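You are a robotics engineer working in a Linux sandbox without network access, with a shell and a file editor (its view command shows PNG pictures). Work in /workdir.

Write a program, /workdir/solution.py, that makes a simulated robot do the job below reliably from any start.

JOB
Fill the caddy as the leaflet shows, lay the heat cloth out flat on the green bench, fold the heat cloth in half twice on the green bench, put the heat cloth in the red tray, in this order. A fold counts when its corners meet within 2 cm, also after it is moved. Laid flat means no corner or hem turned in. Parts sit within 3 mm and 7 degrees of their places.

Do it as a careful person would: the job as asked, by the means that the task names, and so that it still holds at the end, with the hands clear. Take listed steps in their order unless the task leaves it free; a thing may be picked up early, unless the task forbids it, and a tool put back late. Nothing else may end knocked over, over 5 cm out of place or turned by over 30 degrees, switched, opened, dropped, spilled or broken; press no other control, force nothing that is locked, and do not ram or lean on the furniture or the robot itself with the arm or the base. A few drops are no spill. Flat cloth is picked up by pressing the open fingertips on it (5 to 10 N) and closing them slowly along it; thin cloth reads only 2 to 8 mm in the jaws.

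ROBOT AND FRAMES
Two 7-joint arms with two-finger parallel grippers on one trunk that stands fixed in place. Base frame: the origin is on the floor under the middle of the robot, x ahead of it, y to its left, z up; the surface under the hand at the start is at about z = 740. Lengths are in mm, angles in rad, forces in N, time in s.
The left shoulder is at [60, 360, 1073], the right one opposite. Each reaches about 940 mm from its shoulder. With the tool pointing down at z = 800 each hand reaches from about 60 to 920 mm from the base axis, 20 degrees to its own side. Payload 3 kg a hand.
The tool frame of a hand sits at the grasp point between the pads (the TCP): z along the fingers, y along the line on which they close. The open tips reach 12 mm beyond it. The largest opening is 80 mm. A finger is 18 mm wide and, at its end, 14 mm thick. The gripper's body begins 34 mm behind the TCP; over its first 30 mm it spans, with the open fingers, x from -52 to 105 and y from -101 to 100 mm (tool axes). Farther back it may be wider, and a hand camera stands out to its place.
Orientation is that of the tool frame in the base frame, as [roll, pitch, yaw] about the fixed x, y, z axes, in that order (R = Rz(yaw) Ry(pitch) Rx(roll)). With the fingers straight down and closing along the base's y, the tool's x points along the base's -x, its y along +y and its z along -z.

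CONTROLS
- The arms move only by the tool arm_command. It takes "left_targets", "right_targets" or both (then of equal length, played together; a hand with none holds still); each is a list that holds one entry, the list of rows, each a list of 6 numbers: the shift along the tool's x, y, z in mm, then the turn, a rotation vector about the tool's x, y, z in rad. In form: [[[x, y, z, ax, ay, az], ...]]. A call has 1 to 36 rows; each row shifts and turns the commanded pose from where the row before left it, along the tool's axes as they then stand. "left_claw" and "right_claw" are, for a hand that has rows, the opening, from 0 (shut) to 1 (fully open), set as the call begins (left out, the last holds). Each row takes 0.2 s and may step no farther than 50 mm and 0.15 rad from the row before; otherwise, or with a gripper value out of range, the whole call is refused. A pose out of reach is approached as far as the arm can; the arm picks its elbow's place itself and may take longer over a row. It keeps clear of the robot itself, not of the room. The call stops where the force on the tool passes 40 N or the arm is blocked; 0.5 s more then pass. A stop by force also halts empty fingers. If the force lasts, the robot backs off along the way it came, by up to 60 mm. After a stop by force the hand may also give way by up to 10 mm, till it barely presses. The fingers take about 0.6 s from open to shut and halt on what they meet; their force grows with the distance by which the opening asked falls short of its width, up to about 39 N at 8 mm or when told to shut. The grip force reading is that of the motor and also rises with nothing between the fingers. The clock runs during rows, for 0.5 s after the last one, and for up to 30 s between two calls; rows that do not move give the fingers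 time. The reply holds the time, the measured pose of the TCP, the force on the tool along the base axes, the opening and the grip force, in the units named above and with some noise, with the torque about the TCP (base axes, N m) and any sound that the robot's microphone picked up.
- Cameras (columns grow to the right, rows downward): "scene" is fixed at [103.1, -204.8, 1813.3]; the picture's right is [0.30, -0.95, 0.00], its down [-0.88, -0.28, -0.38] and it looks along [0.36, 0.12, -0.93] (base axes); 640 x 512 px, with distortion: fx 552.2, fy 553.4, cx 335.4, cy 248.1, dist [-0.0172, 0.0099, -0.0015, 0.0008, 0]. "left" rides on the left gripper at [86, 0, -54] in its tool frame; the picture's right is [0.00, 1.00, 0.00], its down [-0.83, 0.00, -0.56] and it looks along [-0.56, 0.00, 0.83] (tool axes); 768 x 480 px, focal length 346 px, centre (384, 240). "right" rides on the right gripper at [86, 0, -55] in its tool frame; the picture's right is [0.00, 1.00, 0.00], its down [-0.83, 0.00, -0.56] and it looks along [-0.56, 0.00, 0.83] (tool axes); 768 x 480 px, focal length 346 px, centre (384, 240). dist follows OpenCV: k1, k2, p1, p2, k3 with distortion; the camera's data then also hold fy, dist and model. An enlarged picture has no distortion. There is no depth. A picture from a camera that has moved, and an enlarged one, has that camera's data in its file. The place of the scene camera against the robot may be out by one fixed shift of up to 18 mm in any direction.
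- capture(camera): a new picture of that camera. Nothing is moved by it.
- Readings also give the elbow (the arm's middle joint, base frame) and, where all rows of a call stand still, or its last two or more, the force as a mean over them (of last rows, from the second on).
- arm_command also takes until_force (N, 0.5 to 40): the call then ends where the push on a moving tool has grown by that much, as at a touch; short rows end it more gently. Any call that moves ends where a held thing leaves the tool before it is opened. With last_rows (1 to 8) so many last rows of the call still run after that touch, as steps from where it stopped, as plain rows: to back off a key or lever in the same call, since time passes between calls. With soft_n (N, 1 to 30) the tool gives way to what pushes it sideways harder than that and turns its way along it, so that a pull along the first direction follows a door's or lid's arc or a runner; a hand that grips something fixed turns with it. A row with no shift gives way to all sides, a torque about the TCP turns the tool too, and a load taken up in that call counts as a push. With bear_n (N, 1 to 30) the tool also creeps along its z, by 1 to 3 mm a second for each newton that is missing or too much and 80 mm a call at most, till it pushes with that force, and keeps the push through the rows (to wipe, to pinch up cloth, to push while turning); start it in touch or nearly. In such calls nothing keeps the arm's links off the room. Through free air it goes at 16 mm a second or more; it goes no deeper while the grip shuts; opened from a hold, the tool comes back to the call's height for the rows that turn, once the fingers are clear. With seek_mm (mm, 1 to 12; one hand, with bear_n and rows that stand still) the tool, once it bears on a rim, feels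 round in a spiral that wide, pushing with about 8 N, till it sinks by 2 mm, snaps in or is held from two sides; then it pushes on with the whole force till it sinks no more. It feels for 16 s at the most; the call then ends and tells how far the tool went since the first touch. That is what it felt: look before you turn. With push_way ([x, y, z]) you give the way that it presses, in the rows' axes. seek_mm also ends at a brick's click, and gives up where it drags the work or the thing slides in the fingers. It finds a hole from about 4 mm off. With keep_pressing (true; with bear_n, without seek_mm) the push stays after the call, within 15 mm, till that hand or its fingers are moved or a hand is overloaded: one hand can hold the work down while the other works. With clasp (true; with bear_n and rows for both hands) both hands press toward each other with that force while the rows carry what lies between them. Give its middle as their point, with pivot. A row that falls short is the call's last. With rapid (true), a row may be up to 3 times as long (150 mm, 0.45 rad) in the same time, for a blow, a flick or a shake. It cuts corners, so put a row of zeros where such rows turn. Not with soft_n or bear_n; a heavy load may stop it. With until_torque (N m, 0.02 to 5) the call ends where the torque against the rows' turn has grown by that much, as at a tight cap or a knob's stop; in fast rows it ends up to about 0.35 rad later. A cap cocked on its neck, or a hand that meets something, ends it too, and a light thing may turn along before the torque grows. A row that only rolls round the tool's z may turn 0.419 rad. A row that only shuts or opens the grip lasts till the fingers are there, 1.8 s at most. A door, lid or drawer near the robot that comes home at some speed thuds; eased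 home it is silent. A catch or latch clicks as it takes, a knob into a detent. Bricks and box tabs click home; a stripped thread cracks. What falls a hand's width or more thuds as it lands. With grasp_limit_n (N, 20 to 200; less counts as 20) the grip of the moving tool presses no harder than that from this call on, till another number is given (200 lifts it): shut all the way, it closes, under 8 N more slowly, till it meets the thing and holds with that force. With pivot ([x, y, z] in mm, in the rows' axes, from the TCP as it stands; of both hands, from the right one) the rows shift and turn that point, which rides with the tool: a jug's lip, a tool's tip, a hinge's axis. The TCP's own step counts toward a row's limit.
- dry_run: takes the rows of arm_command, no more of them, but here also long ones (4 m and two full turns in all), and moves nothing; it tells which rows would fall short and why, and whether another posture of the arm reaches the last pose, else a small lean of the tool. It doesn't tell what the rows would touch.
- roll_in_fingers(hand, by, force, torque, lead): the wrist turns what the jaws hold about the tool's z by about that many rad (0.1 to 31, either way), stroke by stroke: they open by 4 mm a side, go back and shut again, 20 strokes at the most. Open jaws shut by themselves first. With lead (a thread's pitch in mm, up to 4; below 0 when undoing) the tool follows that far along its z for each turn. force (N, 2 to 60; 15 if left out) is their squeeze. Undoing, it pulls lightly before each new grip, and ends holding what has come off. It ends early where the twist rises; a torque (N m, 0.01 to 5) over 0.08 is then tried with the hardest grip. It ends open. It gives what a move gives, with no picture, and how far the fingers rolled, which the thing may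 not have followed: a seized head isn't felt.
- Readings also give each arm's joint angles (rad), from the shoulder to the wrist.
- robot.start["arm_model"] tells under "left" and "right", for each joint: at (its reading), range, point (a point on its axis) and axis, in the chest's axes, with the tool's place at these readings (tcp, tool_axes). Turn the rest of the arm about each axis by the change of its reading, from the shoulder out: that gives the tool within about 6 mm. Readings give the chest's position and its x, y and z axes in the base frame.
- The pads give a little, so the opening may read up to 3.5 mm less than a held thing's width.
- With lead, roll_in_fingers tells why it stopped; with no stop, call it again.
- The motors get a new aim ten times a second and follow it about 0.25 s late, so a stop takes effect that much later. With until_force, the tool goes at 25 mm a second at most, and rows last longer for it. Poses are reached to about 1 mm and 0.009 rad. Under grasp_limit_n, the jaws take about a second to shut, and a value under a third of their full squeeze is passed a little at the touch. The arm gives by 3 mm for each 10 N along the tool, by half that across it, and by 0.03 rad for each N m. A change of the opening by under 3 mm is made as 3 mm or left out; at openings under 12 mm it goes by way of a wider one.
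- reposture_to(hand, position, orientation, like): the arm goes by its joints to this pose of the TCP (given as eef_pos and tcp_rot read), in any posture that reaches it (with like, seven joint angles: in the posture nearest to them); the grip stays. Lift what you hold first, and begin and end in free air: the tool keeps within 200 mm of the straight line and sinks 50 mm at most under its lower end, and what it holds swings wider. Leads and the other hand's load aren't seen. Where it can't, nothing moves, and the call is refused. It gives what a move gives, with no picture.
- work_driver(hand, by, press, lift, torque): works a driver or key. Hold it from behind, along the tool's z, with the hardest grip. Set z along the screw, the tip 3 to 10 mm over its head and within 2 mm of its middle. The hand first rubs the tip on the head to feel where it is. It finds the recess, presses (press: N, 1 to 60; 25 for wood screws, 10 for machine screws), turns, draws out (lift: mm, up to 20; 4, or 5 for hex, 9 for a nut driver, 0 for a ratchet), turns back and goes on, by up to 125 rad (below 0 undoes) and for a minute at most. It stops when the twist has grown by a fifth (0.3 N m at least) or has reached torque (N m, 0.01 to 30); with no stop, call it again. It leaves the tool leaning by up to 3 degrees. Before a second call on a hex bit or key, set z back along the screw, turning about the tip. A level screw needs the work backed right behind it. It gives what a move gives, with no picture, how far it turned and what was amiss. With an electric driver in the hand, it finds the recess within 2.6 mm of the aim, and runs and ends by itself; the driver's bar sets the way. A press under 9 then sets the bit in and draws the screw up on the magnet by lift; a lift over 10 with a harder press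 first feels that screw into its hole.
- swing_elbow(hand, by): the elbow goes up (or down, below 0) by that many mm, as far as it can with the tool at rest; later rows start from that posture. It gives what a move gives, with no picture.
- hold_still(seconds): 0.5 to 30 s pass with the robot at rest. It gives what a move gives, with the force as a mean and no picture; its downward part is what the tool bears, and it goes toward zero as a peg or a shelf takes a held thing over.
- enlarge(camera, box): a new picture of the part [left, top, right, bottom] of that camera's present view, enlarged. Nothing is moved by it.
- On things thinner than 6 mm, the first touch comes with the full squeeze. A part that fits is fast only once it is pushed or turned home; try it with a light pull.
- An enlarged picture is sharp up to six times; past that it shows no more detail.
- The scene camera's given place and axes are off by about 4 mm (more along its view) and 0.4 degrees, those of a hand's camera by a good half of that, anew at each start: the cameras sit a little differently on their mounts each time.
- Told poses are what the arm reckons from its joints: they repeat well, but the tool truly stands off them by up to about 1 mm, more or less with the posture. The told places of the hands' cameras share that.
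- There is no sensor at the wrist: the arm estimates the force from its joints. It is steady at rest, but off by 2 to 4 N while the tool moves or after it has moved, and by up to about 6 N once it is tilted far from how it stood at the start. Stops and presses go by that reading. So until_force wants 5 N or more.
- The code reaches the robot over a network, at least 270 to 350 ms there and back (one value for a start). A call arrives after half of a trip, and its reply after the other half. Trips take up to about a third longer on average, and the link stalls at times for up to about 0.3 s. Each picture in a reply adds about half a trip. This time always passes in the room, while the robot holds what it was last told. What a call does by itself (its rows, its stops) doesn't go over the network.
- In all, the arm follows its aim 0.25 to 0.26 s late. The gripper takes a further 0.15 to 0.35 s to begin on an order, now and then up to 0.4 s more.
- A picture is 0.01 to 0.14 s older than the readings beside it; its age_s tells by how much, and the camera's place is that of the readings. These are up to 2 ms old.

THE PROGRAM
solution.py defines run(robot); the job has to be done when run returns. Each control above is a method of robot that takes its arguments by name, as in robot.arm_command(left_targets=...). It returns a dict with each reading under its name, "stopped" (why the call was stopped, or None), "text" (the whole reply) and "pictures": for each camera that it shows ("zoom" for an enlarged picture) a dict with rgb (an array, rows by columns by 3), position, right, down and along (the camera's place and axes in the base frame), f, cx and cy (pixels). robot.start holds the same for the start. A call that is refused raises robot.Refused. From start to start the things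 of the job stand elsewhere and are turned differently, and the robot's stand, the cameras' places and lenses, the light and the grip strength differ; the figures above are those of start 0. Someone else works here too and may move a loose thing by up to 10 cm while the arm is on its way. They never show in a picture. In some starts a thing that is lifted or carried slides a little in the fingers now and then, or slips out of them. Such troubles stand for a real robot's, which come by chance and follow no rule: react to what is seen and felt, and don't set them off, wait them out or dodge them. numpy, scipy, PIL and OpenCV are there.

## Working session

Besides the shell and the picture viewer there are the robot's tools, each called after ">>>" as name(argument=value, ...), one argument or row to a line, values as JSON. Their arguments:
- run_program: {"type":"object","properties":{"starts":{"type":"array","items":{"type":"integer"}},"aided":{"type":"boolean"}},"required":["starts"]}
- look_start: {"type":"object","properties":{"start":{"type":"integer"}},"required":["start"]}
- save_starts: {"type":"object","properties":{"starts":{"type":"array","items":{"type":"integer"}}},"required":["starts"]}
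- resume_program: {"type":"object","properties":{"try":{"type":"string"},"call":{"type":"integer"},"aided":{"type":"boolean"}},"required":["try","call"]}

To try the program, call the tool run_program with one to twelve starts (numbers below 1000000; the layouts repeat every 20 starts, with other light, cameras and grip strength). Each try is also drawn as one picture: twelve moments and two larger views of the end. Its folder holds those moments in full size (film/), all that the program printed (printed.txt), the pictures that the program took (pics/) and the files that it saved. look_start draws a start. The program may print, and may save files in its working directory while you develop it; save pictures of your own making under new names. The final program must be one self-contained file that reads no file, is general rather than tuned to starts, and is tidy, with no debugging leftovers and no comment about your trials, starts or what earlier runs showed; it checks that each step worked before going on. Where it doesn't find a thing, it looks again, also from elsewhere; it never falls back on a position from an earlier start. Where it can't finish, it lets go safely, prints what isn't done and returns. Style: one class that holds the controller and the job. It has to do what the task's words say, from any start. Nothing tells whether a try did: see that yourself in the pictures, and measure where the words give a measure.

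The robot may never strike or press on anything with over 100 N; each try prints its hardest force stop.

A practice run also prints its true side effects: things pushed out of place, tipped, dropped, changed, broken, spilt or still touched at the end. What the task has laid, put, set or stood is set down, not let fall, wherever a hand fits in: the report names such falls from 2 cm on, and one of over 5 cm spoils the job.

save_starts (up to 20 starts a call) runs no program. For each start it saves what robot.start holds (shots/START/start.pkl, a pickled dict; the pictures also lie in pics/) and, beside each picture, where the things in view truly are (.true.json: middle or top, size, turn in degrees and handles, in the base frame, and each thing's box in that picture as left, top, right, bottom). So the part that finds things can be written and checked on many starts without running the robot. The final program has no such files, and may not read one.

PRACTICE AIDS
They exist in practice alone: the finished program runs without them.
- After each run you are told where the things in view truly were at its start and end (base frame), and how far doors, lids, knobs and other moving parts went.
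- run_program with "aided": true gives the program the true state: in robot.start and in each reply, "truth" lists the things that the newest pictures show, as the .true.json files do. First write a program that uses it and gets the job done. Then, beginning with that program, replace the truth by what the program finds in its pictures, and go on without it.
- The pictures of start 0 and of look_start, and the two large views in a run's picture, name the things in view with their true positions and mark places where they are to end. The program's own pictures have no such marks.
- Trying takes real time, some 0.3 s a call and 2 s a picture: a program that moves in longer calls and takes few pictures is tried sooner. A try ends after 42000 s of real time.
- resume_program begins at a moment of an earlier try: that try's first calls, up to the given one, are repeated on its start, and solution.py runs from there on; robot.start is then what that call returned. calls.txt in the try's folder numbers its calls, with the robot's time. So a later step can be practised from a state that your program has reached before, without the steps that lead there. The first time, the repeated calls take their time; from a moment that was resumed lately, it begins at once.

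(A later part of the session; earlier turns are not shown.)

```bash
cd /workdir && cat src/35_cloth_plans.py
```

```text
# ---------------------------------------------------------------- planning for the cloth
# A pinch has a place, an opening, and the direction along which it raises a ridge of cloth.

FINGERTIP = np.array([0.0, 0.0, 12.0])
HANG = 1120.0   # height from which the cloth hangs free
INSET = 15.0    # how far from a side of the cloth the fingers take it


def tip_pinch(cloth, tip, toward):
    """The pinch for a tip of the outline. A flat or blunt one is taken by its hem, others from both sides.

    Of two corners that lie on each other, only the upper one is taken.
    """
    side = 1 if tip.hems[0] @ unit(toward - tip.place) > tip.hems[1] @ unit(toward - tip.place) else -1
    hem = tip.hems[side < 0]
    inward = across(hem) * side
    flat = tip.height < 12 and height_near(cloth, tip.place + hem * INSET + inward * 41, 9) < 9
    if tip.doubled:
        return Record(place=tip.place + hem * 24 + inward * 40, along=bearing(hem), opening=40, roll=0.0, kind='upper')
    if flat and 62 < tip.angle < 115 and tip.bend < 5:
        return Record(place=tip.place + hem * (INSET + max(90 - tip.angle, 0) / 3) + inward * 16, along=bearing(hem),
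                      opening=36, roll=2.0 * side, kind='corner')
    if tip.angle > 118:
        along = across(tip.inward) * np.sign(across(tip.inward) @ (toward - tip.place))
        return Record(place=tip.place + tip.inward * 18, along=bearing(along), opening=44,
                      roll=3.0 * np.sign(across(along) @ tip.inward), kind='blunt')
    middle = tip.place + tip.inward * np.interp(tip.angle, (45, 118), (26, 16))
    offsets = np.arange(-34.0, 35)
    covered = offsets[value_at(cloth, cloth.mask, middle + across(tip.inward) * offsets[:, None]) > 0.5]
    low, high = covered.min(initial=0), covered.max(initial=0)
    return Record(place=middle + across(tip.inward) * (low + high) / 2, along=bearing(tip.inward),
                  opening=np.clip(high - low + 18, 36, 76), roll=0.0, kind='straddle')


def hand_points(pose):
    """Points on the bulky parts of a hand."""
    body = [(x, y, -z) for x in (-27, 27) for y in range(-100, 101, 25) for z in (35, 100)]
    rest = [(x, 0, -z) for x in (-52, 106) for z in (48, 100)] + [(*point, -180) for point in ring(58, 12)[0]]
    return pose[:3] + orientation(pose).apply(body + rest)


def bench_poses(hand, place, yaw, roll, opening, points):
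    """The poses with the fingertips on the bench that are in reach and clear, best first, with their costs."""
    poses = np.array([
        pose_with(FINGERTIP, at(place, BENCH + np.abs(np.sin(np.radians([pitch, roll]))) @ (9, opening / 2 + 12)),
                  tool_pose(place, 0, yaw, pitch, roll)) for pitch in (0, -8, 8, -16, 16, -24, 24, 32)])
    poses = poses[np.maximum(strain(hand, poses), strain(hand, raised(poses, 900))) < 0]
    rooms = clearance(poses, opening, points[norm(points[:, :2] - place) < 300], closing=True) if len(poses) else []
    return sorted(((pose, 0.25 * abs(pose[4]) + 0.7 * max(15 - room, 0))
                   for pose, room in zip(poses, rooms) if room > 5), key=lambda each: each[1])


def bench_pose(*arguments):
    """The best of these poses, or None, with its cost."""
    return next(iter(bench_poses(*arguments)), (None, np.inf))


def air_pose(hand, place, height, yaw, wish=(0, 0)):
    """A pose in the air, with its pitch and roll as near to a wish as the arm's reach allows."""
    leans = sorted(product(range(-40, 41, 10), repeat=2), key=lambda lean: np.hypot(*lean))
    poses = np.array([tool_pose(place, height, yaw, *np.add(wish, lean)) for lean in leans])
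    return poses[np.maximum(strain(hand, poses), 0).argmin()]


def room_along(path, opening, points):
    """How near the hand comes to any of the points on its way through the poses."""
    return clearance(np.linspace(path[:-1], path[1:], 8).reshape(-1, 6), opening, points).min()


def laying_path(hand, place, yaw, back, height, points):
    """The slanting way on which a hand lays hanging cloth down at a place, or None if it has no room."""
    for end, _ in bench_poses(hand, place, yaw, 0, 40, points):
        path = np.array([air_pose(hand, place + back * share, 765 + (height - 765) * share, yaw, end[4:])
                         for share in (1, 0.75, 0.5, 0.25)]
                        + [end + np.r_[10 * unit(back), 13, 0, 0, 0], end + (0, 0, 5, 0, 0, 0)])
        if room_along(np.vstack([path, raised(end, 900)]), 36, points) > 10:
            return path
    return None


def facing(station):
    """The poses of hands that face each other at a station: (x, y, height, direction, distance)."""
    x, y, height, angle, span = station
    return {hand: air_pose(hand, (x, y) - heading(angle + yaw) * span / 2, height, angle + yaw)
            for hand, yaw in OUTWARD.items()}


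def pinch_plans(pinches, points):
    """Ways to make one or two pinches, best first: the pose of each hand, its pinch, and a cost."""
    plans = []
    for hands in (['left', 'right'], ['right', 'left']):
        held = dict(zip(hands, pinches))
        options = []
        for hand, pinch in held.items():
            other = held.get(OTHER[hand])
            line = bearing(other.place - pinch.place) if other else pinch.along
            natural = OUTWARD[hand] + wrap(line - OUTWARD[hand]) + wrap(pinch.along - line)
            options.append([
                [(pose, cost + 0.08 * abs(turn) * bool(other) + 4 * (wrap(line - OUTWARD[hand] + 20) / 90) ** 2)
                 for pose, cost in bench_poses(hand, pinch.place, natural + turn, pinch.roll * (-1 if turn else 1),
                                               pinch.opening, points)] for turn in (0, -180, 180)])
        for leans in product(*options):
            for choice in sorted(product(*leans), key=lambda choice: sum(cost for _, cost in choice)):
                poses, costs = zip(*choice)
                if len(poses) == 1 or clearance(poses[0], 80, hand_points(poses[1]))[0] > 20:
                    plans.append(Record(poses=dict(zip(hands, poses)), pinches=held, cost=sum(costs)))
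                    break
    return sorted(plans, key=lambda plan: plan.cost)


def pair_worth(cloth, first, second):
    """How likely two tips are to be the two ends of one hem."""
    span = second.place - first.place
    one_sided = abs(np.sign((cloth.cells[cloth.mask] - first.place) @ across(span)).mean())
    return (first.likeness + second.likeness + 0.5 * one_sided
            + np.interp(norm(span), (140, 290, 312, 322, 340, 360), (0, 0.55, 0.55, 0.75, 0.75, -0.4)))


def spreading_plans(cloth, tips, points):
    """Ways to take the cloth by two tips, or else by one, best first."""
    pairs = sorted(((pair_worth(cloth, *pair), pair) for pair in combinations(tips, 2)
                    if norm(pair[0].place - pair[1].place) > 140), key=lambda each: -each[0])
    plans = []
    for worth, (first, second) in pairs[:8]:
        for plan in pinch_plans([tip_pinch(cloth, first, second.place), tip_pinch(cloth, second, first.place)], points)[:3]:
            plan.cost -= 50 * worth
            plans.append(plan)
    for tip in tips:
        for plan in pinch_plans([tip_pinch(cloth, tip, cloth.centre)], points)[:2]:
            plan.cost -= 50 * tip.likeness
            plans.append(plan)
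    return sorted(plans, key=lambda plan: plan.cost)


def pats(spots, between):
    """Stations (ahead, rise) at which shut fingertips press down gently, with their rise in between."""
    return [(spot, rise) for spot in spots for rise in (between, 4, 2.8, 1.8, 0.9, 0, 0, 0, 2, between)]


def track(place, way, stations):
    """The points, with their heights over the bench, of stations (ahead, rise) from a place on."""
    return np.array([np.r_[place + way * ahead, rise] for ahead, rise in stations])


def smoothing(flaw, tries):
    """The track of shut fingertips that mends a flaw.

    A tent is only pressed, or it would roll under. What is turned in on top opens under a light stroke, and
    its crease is pressed. A pleat that this has not opened is pulled out.
    """
    if flaw.tent and flaw.lack < 15:
        stations = pats((-22, -11), flaw.height + 5)
    elif tries and flaw.lack > 12:
        stations = pats([-20], 12)[:-2] + [(min(flaw.lack, 40) - 18, 0)]
    else:
        creases = [spot for spot in (-24, -15, -6, 3, 12) if min(flaw.lack, 20) - 30 < spot < flaw.lack - 3]
        stations = [(-flaw.lack - 28, 3.2)] + pats(creases, 3.2) + [(flaw.lack + 14, 3.2)]
    return track(flaw.place, flaw.way, stations)


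def rubbing_plans(cloth, spots, way, pinned, points):
    """Ways to lead shut fingertips along a track, best first. If asked, the other hand pins the cloth."""
    inside = cloth.cells[grown(cloth.mask, -20)]
    pins = [(inside[norm(inside - spots[0, :2] + turned(way, turn) * distance).argmin()], abs(turn) / 5)
            for turn, distance in product((0, -35, 35), (170, 230))] if pinned else []
    plans = []
    for pin, cost in pins + [(None, 100)]:
        tips = [Record(place=spot, along=bearing(way * side), opening=0, roll=0.0, kind='rub')
                for spot, side in ((spots[-1, :2], -1), (pin, 1)) if spot is not None]
        for plan in pinch_plans(tips, points)[:3]:
            plan.hand, *others = plan.poses
            plan.track = plan.poses[plan.hand] + np.pad(spots - at(spots[-1], 0), ((0, 0), (0, 3)))
            start = plan.poses[plan.hand] = plan.track[0] + (0, 0, 1.2, 0, 0, 0)
            plan.cost += cost
            if clearance(start, 0, points)[0] > 5 and all(
                    clearance(start, 0, hand_points(plan.poses[other]))[0] > 20 for other in others):
                plans.append(plan)
    return sorted(plans, key=lambda plan: plan.cost)


def halving_paths(poses, place):
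    """Each hand's way to lift the cloth, lay it at a pose, and press the new crease forward and flat.

    The way down is shallow at first, so that the hems trail, and then drags the layers no more.
    """
    stations = [(-240, 196), (-240, 171), (-82, 110), (-38, 60), (-7, 20), (0, 7),
                (2, 26), (4, 18), (11, 13), (16, 8), (19, 2)]
    left, right = poses['left'], poses['right']
    middle, turn = (left + right)[:2] / 2, wrap(place[2] + 90 - bearing(left - right), 180)
    return {hand: np.array([pose + (0, 0, 196, 0, 0, 0)] + [
        np.r_[placed((65 + ahead, 0), place) + turned(pose[:2] - middle, turn), pose[2:] + (rise, turn, 0, 0)]
        for ahead, rise in stations]) for hand, pose in poses.items()}


def halving_plans(corners, room_at, points):
    """Ways to pinch both ends of a middle line of the flat cloth and lay it folded at a place, best first."""
    middles = (corners + np.roll(corners, -1, 0)) / 2
    area = np.vstack([ring(1.0, 40, square=True)[0], (0, 0)]) * (CLOTH / 4 + 45, CLOTH / 2) - (45, 0)
    plans = [plan for ends in (middles[::2], middles[1::2]) for plan in pinch_plans([
        Record(place=end + unit(other - end) * INSET, along=bearing(other - end), kind='fold', opening=40, roll=0.0)
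        for end, other in (ends, ends[::-1])], points)]
    for plan in sorted(plans, key=lambda plan: plan.cost):
        facing_angle = bearing(plan.poses['left'] - plan.poses['right']) - 90
        angles = facing_angle + np.add.outer((0, -20, 20, -45, 45, -70, 70, 90), (0, 180)).ravel()
        ways = ((place, halving_paths(plan.poses, place)) for place in resting_places(room_at, area, angles, (500, -70)))
        free = ((place, paths) for place, paths in ways if all(
            strain(hand, path).max() < 0 and room_along(path[2:7], 40, points) > 10 for hand, path in paths.items()))
        for place, paths in islice(free, 4):
            yield Record(**vars(plan), place=place, paths=paths, turn=wrap(place[2] - facing_angle, 180))


def side_toward(corners, direction):
    """The middle of the side of a quadrangle that faces a direction, and the way in from there."""
    middles = (corners + np.roll(corners, -1, 0)) / 2
    index = (middles @ heading(direction)).argmax()
    return middles[index], across(unit(corners[index - 3] - corners[index]))


def quartering_plans(middle, inward, lead, places, points):
    """Ways to take a halved cloth by the middle of its crease and lay it at one of the places, best first.

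    The hand leans by 45 degrees as it rises, so that the cloth hangs flat from that point, folded again,
    with all its corners lowest. It is laid along its diagonal; the half that leads comes to lie below.
    At last the hand turns back, which bends the held end of the new crease up into a fin.
    """
    stations = [(-290, 260), (-290, 232), (-112, 150), (-52, 82), (-10, 27), (0, 9)]
    bends = [(0, 8.4, 0.25), (0, 7.4, 0.5), (0, 6.4, 0.75), (0, 5.4, 1), (-3, 4.4, 1)]
    spot, twist, plans = middle + inward * 17, 45 * np.sign(across(heading(lead)) @ inward), []
    for hand, side, turns in product(SHOULDERS, (1, -1), (-360, 0, 360)):
        pinch = pose_with(FINGERTIP, at(spot, BENCH + 3.4), tool_pose(spot, 0, bearing(inward * side) + turns, -22 * side))
        lift = pinch + [np.r_[inward * 30, 120, 0, 10 * side, 0], np.r_[inward * 140, 265, 0, 45 * side, 0]]
        if strain(hand, np.vstack([pinch, raised(pinch, 900), lift])).max() > 0 or clearance(pinch, 42, points)[0] < 8:
            continue
        for (rank, place), turn in product(enumerate(places), (0, -360, 360)):
            end, lean = placed((88, 0), place), np.r_[0, 0, 0, pinch[3] + wrap(place[2] - lead) + turn, 23 * side, 0]
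            lay = [pose_with(FINGERTIP, at(end + heading(place[2]) * ahead, BENCH + 3 + rise), lean) for ahead, rise in stations]
            bend = [pose_with(FINGERTIP, at(end + heading(place[2] + twist) * ahead, BENCH + 3 + rise),
                              lean + np.r_[0, 0, 0, twist, -45 * side, 0] * share) for ahead, rise, share in bends]
            slack = -strain(hand, np.vstack([pinch, lift, lay, bend])).max()
            if slack > 0 and room_along(np.array(lay[1:] + bend[1::3]), 30, points) > 10:
                plans.append(Record(poses={hand: pinch}, paths={hand: np.vstack([lift, lay, bend])}, place=place, twist=twist,
                                    pinches={hand: Record(place=spot, along=bearing(inward), opening=42)},
                                    cost=rank + abs(lean[3] - pinch[3]) / 20 - min(slack, 30)))
                break
    return sorted(plans, key=lambda plan: plan.cost)


def stowing_path(grip, angle, tray):
    """The way on which a hand draws the folded cloth, whose diagonal has an angle, square into the tray.

    The cloth trails like a cart, and the hand turns with it. It never hangs, so its layers stay together.
    """
    knots = np.repeat(grip[:2] + grid((-240, -240), (241, 241), 20).reshape(-1, 2), 4, 0)
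    corners = tray[2] + np.resize([-135, -45, 45, 135], len(knots))
    shares = np.linspace(0, 1, 21)[:, None, None]
    points = (1 - shares) ** 2 * grip[:2] + 2 * shares * (1 - shares) * knots + shares ** 2 * (tray[:2] + heading(corners) * 80)
    steps, turns, skews = np.diff(points, axis=0), [0 * corners], []
    for step in steps:
        skews.append(wrap(bearing(step.T) - angle - turns[-1]))
        turns.append(turns[-1] + np.degrees(np.sin(np.radians(skews[-1])) * norm(step) / 150))
    rises = np.minimum(3 + norm(points - grip[:2]), 60)
    paths = grip + np.dstack([points - grip[:2], rises, turns, 0 * points])
    costs = (np.abs(wrap(angle + turns[-1] - corners)) + 0.15 * np.abs(skews).max(0) + 0.02 * norm(steps).sum(0)
             + np.maximum(strain('right', paths.reshape(-1, 6)), 0).reshape(rises.shape).max(0))
    path = paths[1:, costs.argmin()]
    return np.vstack([path, path[-1] + np.r_[heading(corners[costs.argmin()]) * 22, -54, 0, 0, 0]])


def resting_places(room_at, area, angles, wish):
    """Poses near a wish at which the points of an area have room, best first; early angles are liked better."""
    centres = grid((310, -330), (800, 200), 20).reshape(-1, 2)
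    found = []
    for rank, angle in enumerate(angles):
        room = room_at(centres[:, None] + turned(area, angle)).min(1)
        costs = 0.1 * norm(centres - wish) + 2 * rank + np.interp(room, (-200, 15, 35, 70), (700, 40, 8, 0))
        found += [(cost, np.append(centre, angle)) for cost, centre in zip(costs, centres)]
    return [pose for _, pose in sorted(found, key=lambda each: each[0])[:250]]


def work_square(room_at, points):
    """The pose at which the spread cloth has most room while both hands reach its corners, and that room."""
    centres = grid((330, -330), (800, 200), 10).reshape(-1, 2)
    area = np.vstack([ring(1.0, 56, square=True)[0], grid((-1, -1), (1.1, 1.1), 0.4).reshape(-1, 2)]) * CLOTH / 2
    spots = {hand: np.array([(-1, y), (1, y)]) * (CLOTH / 2 - INSET) for hand, y in (('left', 1), ('right', -1))}
    found = []
    for angle in range(-30, 31, 5):
        room = room_at(centres[:, None] + turned(area, angle)).min(1)
        cost = 0.2 * abs(angle) + np.interp(room, (-200, 15, 35, 70), (700, 25, 5, 0))
        for hand, corners in spots.items():
            level = norm(centres[:, None] + turned(corners, angle) - SHOULDERS[hand][:2])
            cost += 0.15 * np.maximum(level.max(1) - 680, 0) + 0.15 * np.maximum(350 - level.min(1), 0)
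        found += [(cost[index], np.append(centres[index], angle), room[index]) for index in np.argsort(cost)[:40]]

    def full_cost(candidate):
        cost, pose, _ = candidate
        return cost + sum(min(bench_pose(hand, place, OUTWARD[hand] + pose[2], 0, 40, points)[1], 40)
                          for hand, corners in spots.items() for place in placed(corners, pose))

    return min(sorted(found, key=lambda candidate: candidate[0])[:200], key=full_cost)[1:]
```

```bash
cd /workdir && cat src/30_cloth_vision.py && cat src/40_control.py
```

```text
# ---------------------------------------------------------------- seeing the cloth

CLOTH = 330.0
CLOTH_TOP = BENCH + 1.5


def height_map(views, cells):
    """The height of the surface over each cell, from where the grain of the views agrees best."""
    def smooth(image, width):
        return cv2.GaussianBlur(image, (0, 0), width)

    grains = []
    for view in views:
        grey = np.log(view.rgb.mean(-1) + 10)
        grain = smooth(grey, 0.8) - smooth(grey, 3.0)
        grains.append(np.dstack([grain / np.sqrt(smooth(grain ** 2, 3.0) + 1e-5), view.free]))
    levels = np.r_[np.arange(-3, 15, 1.0), np.arange(15, 70, 2.0)]
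    agreement = []
    for level in levels:
        seen = [sample(view, grain, at(cells, BENCH + level)) for view, grain in zip(views, grains)]
        pairs = [(one[..., 1] * other[..., 1], one[..., 0] * other[..., 0]) for one, other in combinations(seen, 2)]
        agreement.append(smooth(sum(free * match for free, match in pairs), 3.0)
                         / np.maximum(smooth(sum(free for free, _ in pairs), 3.0), 0.5))
    return np.float32(levels[np.argmax(agreement, 0)]), np.max(agreement, 0)


def mounting_shift(views, cells):
    """How far a camera is out sideways, from two views that it took at one place, half a turn apart."""
    points, step = at(cells, CLOTH_TOP), cells[1, 0, 0] - cells[0, 0, 0]
    first, second = (cv2.GaussianBlur(blend([view], 'bench', points)[0], (0, 0), 2) for view in views)
    free = grown(blend(views, 'bench', points)[1] > 1.99, -12)
    with suppress(cv2.error):
        warp = cv2.findTransformECC(first, second, np.eye(2, 3, dtype=np.float32), cv2.MOTION_TRANSLATION,
                                    (3, 50, 1e-5), np.uint8(free), 5)[1]
        return np.clip(warp[::-1, 2] * step @ views[0].axes[:2, :2] / 2, -9, 9)
    return np.zeros(2)


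def outline_of(mask, cells, spacing=2.0):
    """The border of a mask as evenly spaced points, counterclockwise."""
    border = max(cv2.findContours(np.uint8(mask), cv2.RETR_EXTERNAL, cv2.CHAIN_APPROX_NONE)[0], key=len)[:, 0]
    points = cells[border[:, 1], border[:, 0]]
    points = sum(np.roll(points, shift, 0) * weight for shift, weight in ((-1, 0.25), (0, 0.5), (1, 0.25)))
    if cv2.contourArea(np.float32(points), oriented=True) < 0:
        points = points[::-1]
    lengths = np.r_[0, np.cumsum(norm(np.diff(points, axis=0)))]
    return np.column_stack([np.interp(np.arange(0, lengths[-1], spacing), lengths, axis) for axis in points.T])


def find_cloth(views, cells, allowed):
    """The cloth as the views show it: its mask, heights, outline and share of its full area. Or None."""
    step = cells[1, 0, 0] - cells[0, 0, 0]
    colour, _ = blend(views, 'cloth', at(cells, CLOTH_TOP))
    mask = largest(opened(binary_fill_holes((colour > 0.6) & allowed), 2 / step))
    if mask.sum() * step ** 2 < 0.05 * CLOTH ** 2:
        return None
    heights = cv2.medianBlur(height_map(views, cells)[0], 5)
    return Record(cells=cells, mask=mask, heights=heights, outline=outline_of(mask, cells),
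                  centre=cells[mask].mean(0), share=mask.sum() * step ** 2 / CLOTH ** 2)


def value_at(cloth, values, points):
    """The values of a map of the cloth's cells at points."""
    indices = (points - cloth.cells[0, 0]) / (cloth.cells[1, 0, 0] - cloth.cells[0, 0, 0])
    return map_coordinates(np.float32(values), np.moveaxis(indices, -1, 0), order=1)


def height_near(cloth, place, radius, percentile=70):
    near = cloth.mask & (norm(cloth.cells - place) < radius)
    return float(np.percentile(cloth.heights[near], percentile)) if near.any() else 0.0


def meeting(first, second):
    """Where two lines meet, each given by a point and a direction."""
    normal = across(second[1])
    slope = first[1] @ normal
    return first[0] + first[1] * ((second[0] - first[0]) @ normal) / (slope if abs(slope) > 1e-6 else 1e-6)


def find_tips(cloth):
    """The tips of the cloth's outline, each with its two hems and how much it looks like a true corner.

    Where the cloth lies doubled along a diagonal, the tip near its middle is two corners, one on the other.
    """
    outline = cloth.outline
    triangular = cloth.share > max(0.42, 0.84 * cv2.minEnclosingTriangle(np.float32(outline[:, None]))[0] / CLOTH ** 2)
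    back, ahead = (np.roll(outline, shift, 0) - outline for shift in (11, -11))
    angles = (bearing(back.T) - bearing(ahead.T)) % 360
    tips = []
    for index in np.flatnonzero((angles == minimum_filter1d(angles, 21, mode='wrap')) & (angles < 150)):
        arms = [outline[(index + way * np.arange(4, 19)) % len(outline)] for way in (1, -1)]
        lines = [(arm.mean(0), unit(arm[-5:].mean(0) - arm[:5].mean(0))) for arm in arms]
        bend = max(np.ptp((arm - point) @ across(way)) for arm, (point, way) in zip(arms, lines))
        blunt = norm(meeting(*lines) - outline[index])
        inward = heading(bearing(ahead[index]) + angles[index] / 2)
        height = height_near(cloth, outline[index] + inward * 14, 14)
        likeness = (np.interp(angles[index], (30, 75, 103, 125, 150), (0.7, 1, 1, 0.4, 0.2))
                    * np.interp(height, (6, 12, 25), (1, 0.6, 0.35)) * np.interp(bend, (2, 8), (1, 0.6))
                    * np.interp(blunt, (3, 9), (1, 0.6)))
        tips.append(Record(place=meeting(*lines) if blunt < 4 else outline[index], hems=[way for _, way in lines],
                           inward=inward, angle=angles[index], height=height, bend=bend, likeness=likeness,
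                           doubled=triangular and norm(outline[index] - cloth.centre) < 195))
    return tips


def fit_quadrangle(outline):
    """The corners, counterclockwise, of the four-sided shape that an outline follows."""
    corners = cv2.boxPoints(cv2.minAreaRect(np.float32(outline))).astype(float)
    if cv2.contourArea(np.float32(corners), oriented=True) < 0:
        corners = corners[::-1]
    for reach in (25, 8, 4):
        lines = []
        for start, end in zip(corners, np.roll(corners, -1, 0)):
            way, length = unit(end - start), norm(end - start)
            along, inside = (outline - start) @ way, (outline - start) @ across(way)
            near = (along > 20) & (along < length - 20) & (np.abs(inside) < reach)
            slope, offset = np.polyfit(along[near], inside[near], 1) if near.sum() > 20 else (0, 0)
            lines.append((start + across(way) * offset, unit(way + across(way) * slope)))
        corners = np.array([meeting(lines[index - 1], lines[index]) for index in range(4)])
    return corners


def find_corners(cloth):
    """The corners of a cloth that lies four-sided: where each should be, its true tip, and the way out."""
    corners = fit_quadrangle(cloth.outline)
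    sides = unit(np.roll(corners, -1, 0) - corners)
    ways = unit(np.roll(sides, 1, 0) - sides)
    return corners, cloth.outline[(cloth.outline @ ways.T).argmax(0)], ways


def flaw_at(cloth, place, way, lack):
    """What is amiss at a place on the outline: how much cloth is lacking there, and how far it stands up.

    It is a tent if the edge is lower than the cloth behind it, and a curl otherwise.
    """
    edge, behind = (height_near(cloth, place - way * depth, 6, 50) for depth in (6, 22))
    return Record(place=place, way=way, lack=lack, height=max(edge, behind), tent=behind > max(edge + 2, 8),
                  thickness=height_near(cloth, place - way * 8, 20))


def find_flaws(cloth):
    """Where the cloth falls short of a full square or stands up, worst first.

    Of two opposite hems that may be the cause of a lack, the one that is turned in is the thicker.
    """
    tree, (corners, tips, ways) = KDTree(cloth.outline), find_corners(cloth)
    ends = np.where(norm(tips - corners)[:, None] > 9, corners, tips)
    sides = np.roll(ends, -1, 0) - ends
    lacks = np.maximum(CLOTH - 2 - norm(sides), 0)
    shares = np.linspace(0.1, 0.9, 17)[:, None]
    flaws = []
    for index, (corner, end, side) in enumerate(zip(corners, ends, sides)):
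        outward = -across(unit(side))
        hem = end + side * shares + outward * np.interp(shares, (0, 1), lacks[[index - 1, index - 3]])
        for points, way, (most, highest) in ((corner[None], ways[index], (9, 8.5)), (hem, outward, (10, 14))):
            depths, nearest = tree.query(points)
            depths *= value_at(cloth, cloth.mask, points) < 0.5
            found = [flaw_at(cloth, place, unit(point - place + 10 * way) if depth else way, depth)
                     for point, place, depth in zip(points, cloth.outline[nearest], depths)]
            sizes = np.array([max(flaw.lack / most, flaw.height / highest) for flaw in found])
            weights = np.cumsum(sizes ** 3 * (sizes > 1))
            if weights[-1]:
                flaws.append(found[np.searchsorted(weights, weights[-1] / 2)])
    flaws = [flaw for flaw in flaws if flaw.thickness > 4.5 or not any(
        flaw.way @ other.way < -0.95 and other.thickness >= flaw.thickness + 2 for other in flaws)]
    return sorted(flaws, key=lambda flaw: -max(flaw.lack, flaw.height) * min(flaw.thickness + 1, 8))


class Unfinished(Exception):
    """A step of the job could not be done."""


class Job:
    """The controller of both arms, and the job that it does with them."""

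    def __init__(self, robot):
        self.robot = robot
        self.readings = robot.hold_still(seconds=0.5)
        self.cameras = {hand: self.camera_on(hand) for hand in SHOULDERS}
        self.parking = {'left': tool_pose((400, 330), 1080, -40), 'right': tool_pose((400, -350), 1080, 20)}
        self.bench = self.leaflet = self.tray = self.tray_home = self.caddy = self.covered = self.square = None
        self.loose = []    # parts that stand on the bench
        self.seated = []   # parts that stand in the caddy
        self.failures = []  # poses of parts, and of the tool, at which a part could not be taken
        self.missed = []   # places at which a pinch caught no cloth

    # ------------------------------------------------------------ moving

    def pose(self, hand):
        """The tool's pose, with its yaw counted on through the turns that the wrist has made."""
        turn = Rotation.from_euler('xyz', self.readings[hand + '_tcp_rot']) * DOWN.inv()
        pose = np.r_[self.readings[hand + '_eef_pos'], turn.as_euler('ZYX', degrees=True)]
        twist = np.degrees(self.readings[hand + '_joint angles'][6]) * (1 if hand == 'left' else -1)
        rough = bearing(wrist_offset(hand, pose)) + twist
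        pose[3] = rough + wrap(pose[3] - rough)
        return pose

    def width(self, hand):
        return self.readings[hand + '_gripper_width']

    def force(self, hand):
        return np.array(self.readings[hand + '_wrist_force'])

    def steps(self, paths, step):
        """The hands' common way through their paths, as poses by row and hand. All end together."""
        ways = [np.vstack([self.pose(hand), path]) for hand, path in paths.items()]
        corners = np.stack([np.pad(way, ((max(map(len, ways)) - len(way), 0), (0, 0)), 'edge') for way in ways], 1)
        poses = [corners[0]]
        for start, end in zip(corners, corners[1:]):
            turn = (orientation(start).inv() * orientation(start + (end - start) / 100)).magnitude() * 100
            count = max(norm(end[:, :3] - start[:, :3]).max() / step, turn.max() / 0.14, 0.5)
            poses.extend(np.linspace(start, end, int(np.ceil(count)) + 1)[1:])
        return np.array(poses)

    def move(self, paths, step=48.0, opening=None, rest=0, **options):
        """Lead each hand through its pose or list of poses. False if stopped or left short."""
        poses = self.steps(paths, step)
        poses = np.concatenate([poses] + [poses[-1:]] * rest)
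        for first in range(0, len(poses) - 1, 36):
            command = dict(options)
            for index, hand in enumerate(paths):
                command[hand + '_targets'] = [rows_between(poses[first:first + 37, index])]
                if opening is not None:
                    command[hand + '_claw'] = (opening[hand] if isinstance(opening, dict) else opening) / 80
            self.readings = self.robot.arm_command(**command)
            goals = poses[first:first + 37][-1]
            missed = max(norm(self.pose(hand)[:3] - goal[:3]) for hand, goal in zip(paths, goals))
            if self.readings['stopped'] or missed > 12:
                return False
        return True

    def grip(self, hands, opening, rows=1, **options):
        """Set the opening of hands that stand still, or with None keep it."""
        for hand in hands:
            options[hand + '_targets'] = [[[0.0] * 6] * rows]
            if opening is not None:
                options[hand + '_claw'] = opening / 80
        self.readings = self.robot.arm_command(**options)

    def can_follow(self, paths):
        """Whether the arms can go along these paths from where they are."""
        poses = self.steps(paths, 48.0)
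        poses = poses[np.unique(np.linspace(0, len(poses) - 1, 37).astype(int))]
        rows = {hand + '_targets': [rows_between(poses[:, index])] for index, hand in enumerate(paths)}
        try:
            return 'every row is in reach' in self.robot.dry_run(**rows)['text']
        except self.robot.Refused:
            return False

    def way(self, hand, start, goal, height):
        """Poses that lead up to a height at least, across within reach, and down to a goal."""
        def slow_climb(pose, top):  # among the things on the bench the rows are short
            return [raised(pose, level) for level in np.arange(pose[2] + 22, min(top - 10, 930), 22)]

        ends = raised([start, goal], 0)
        ends[:, 2] = np.maximum([start[2], goal[2]], height)
        count = 2 + int(max(norm(ends[1, :3] - ends[0, :3]) / 44, np.abs(ends[1, 3:] - ends[0, 3:]).sum() / 7.8))
        level = within_reach(hand, np.linspace(*ends, count))
        if self.leaflet is not None and height < LEAFLET_TOP + 40:
            if clearance(level, 60, leaflet_points(self.leaflet)).min() < 15:
                return self.way(hand, start, goal, height + 30)
        return np.vstack(slow_climb(start, ends[0, 2]) + [level] + slow_climb(goal, ends[1, 2])[::-1] + [goal])

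    def travel(self, hand, goal, height, opening=None):
        """Go to a pose over the top of things, and come to rest there."""
        return self.move({hand: self.way(hand, self.pose(hand), goal, height)}, opening=opening, rest=1)

    def reach(self, hand, goal, height, opening=None):
        """Travel with an empty hand; where the arm jams, give it its usual posture and try again."""
        if not self.travel(hand, goal, height, opening):
            self.reset_posture(hand)
            if not self.travel(hand, goal, height, opening):
                raise Unfinished(f'the {hand} hand cannot get to {np.round(goal[:3])}')

    def reset_posture(self, hand):
        self.move({hand: within_reach(hand, raised([self.pose(hand)], max(self.pose(hand)[2], 1090)))})
        home = tool_pose(SHOULDERS[hand] + (400, 0, 0), 1120)
        with suppress(self.robot.Refused):
            self.readings = self.robot.reposture_to(
                hand=hand, position=home[:3].tolist(), orientation=orientation(home).as_euler('xyz').tolist(),
                like=[0.1, 0.0, 0.1, 2.2, 0.0, 1.0, 0.2])

    # ------------------------------------------------------------ looking

    def tool(self, hand):
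        return self.pose(hand)[:3], orientation(self.pose(hand))

    def camera_on(self, hand):
        """How a hand's camera sits on its tool."""
        view = make_view(self.robot.capture(camera=hand)['pictures'][hand], self.tool(hand), self.width(hand))
        tcp, turn = self.tool(hand)
        return Record(offset=turn.inv().apply(view.position - tcp), axes=turn.inv().as_matrix() @ view.axes,
                      focal=view.focal, centre=view.centre, size=np.array(view.rgb.shape[1::-1]),
                      error=np.zeros(6), cast=None)

    def look(self, hand, target=None, half=0.0):
        """A view of a hand's camera: all of it, or enlarged to a half width around a target."""
        camera, (tcp, turn) = self.cameras[hand], self.tool(hand)
        if target is None:
            picture = self.robot.capture(camera=hand)['pictures'][hand]
        else:
            local = (turn.inv().apply(target - tcp) - camera.offset) @ camera.axes
            size = np.minimum(camera.size * half * camera.focal / local[2] / camera.size[1], camera.size / 2)
            middle = np.clip(camera.centre + camera.focal * local[:2] / local[2], size, camera.size - size)
            frame = np.r_[middle - size, middle + size].round().astype(int).tolist()
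            picture = self.robot.enlarge(camera=hand, box=frame)['pictures']['zoom']
        view = make_view(picture, (tcp, turn), self.width(hand))
        view.cast = camera.cast
        mount(view, camera.error)
        return view

    def look_from(self, place, height, pitch=34.0, yaw=0.0, target=None, half=0.0, hand='left'):
        """A view with a hand's camera at a place; a pitch of 34 makes it look straight down."""
        self.park(OTHER[hand])
        pose = pose_with(self.cameras[hand].offset, at(place, height), tool_pose(place, 0, yaw, pitch))
        self.reach(hand, within_reach(hand, pose[None])[0], min(pose[2], 1060), opening=80)
        return self.look(hand, target, half)

    def park(self, hand):
        """Take a hand out of the way; first straight away from the other one, if that is near."""
        pose, away = self.pose(hand), self.pose(hand)[:3] - self.pose(OTHER[hand])[:3]
        if norm(pose[:3] - self.parking[hand][:3]) > 20:
            if norm(away) < 230:
                aside = pose + np.r_[unit(away[:2]) * 100, 0, 0.4 * (OUTWARD[hand] - pose[3]), 0, 0]
                self.travel(hand, raised(aside, max(pose[2], 930)), 930)
            self.reach(hand, self.parking[hand], 1000, opening=80)

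    def things(self, but=None):
        """Points on each thing that rises high above the bench."""
        return ([caddy_points(self.caddy), leaflet_points(self.leaflet)]
                + [part_points(part.name, part.pose) for part in self.loose if part is not but]
                + [part_points(part.name, self.hole_pose(part.hole), HOLE_FLOOR) for part in self.seated])

    def obstacles(self, but=None):
        return np.vstack(self.things(but) + [tray_points(self.tray)])
```

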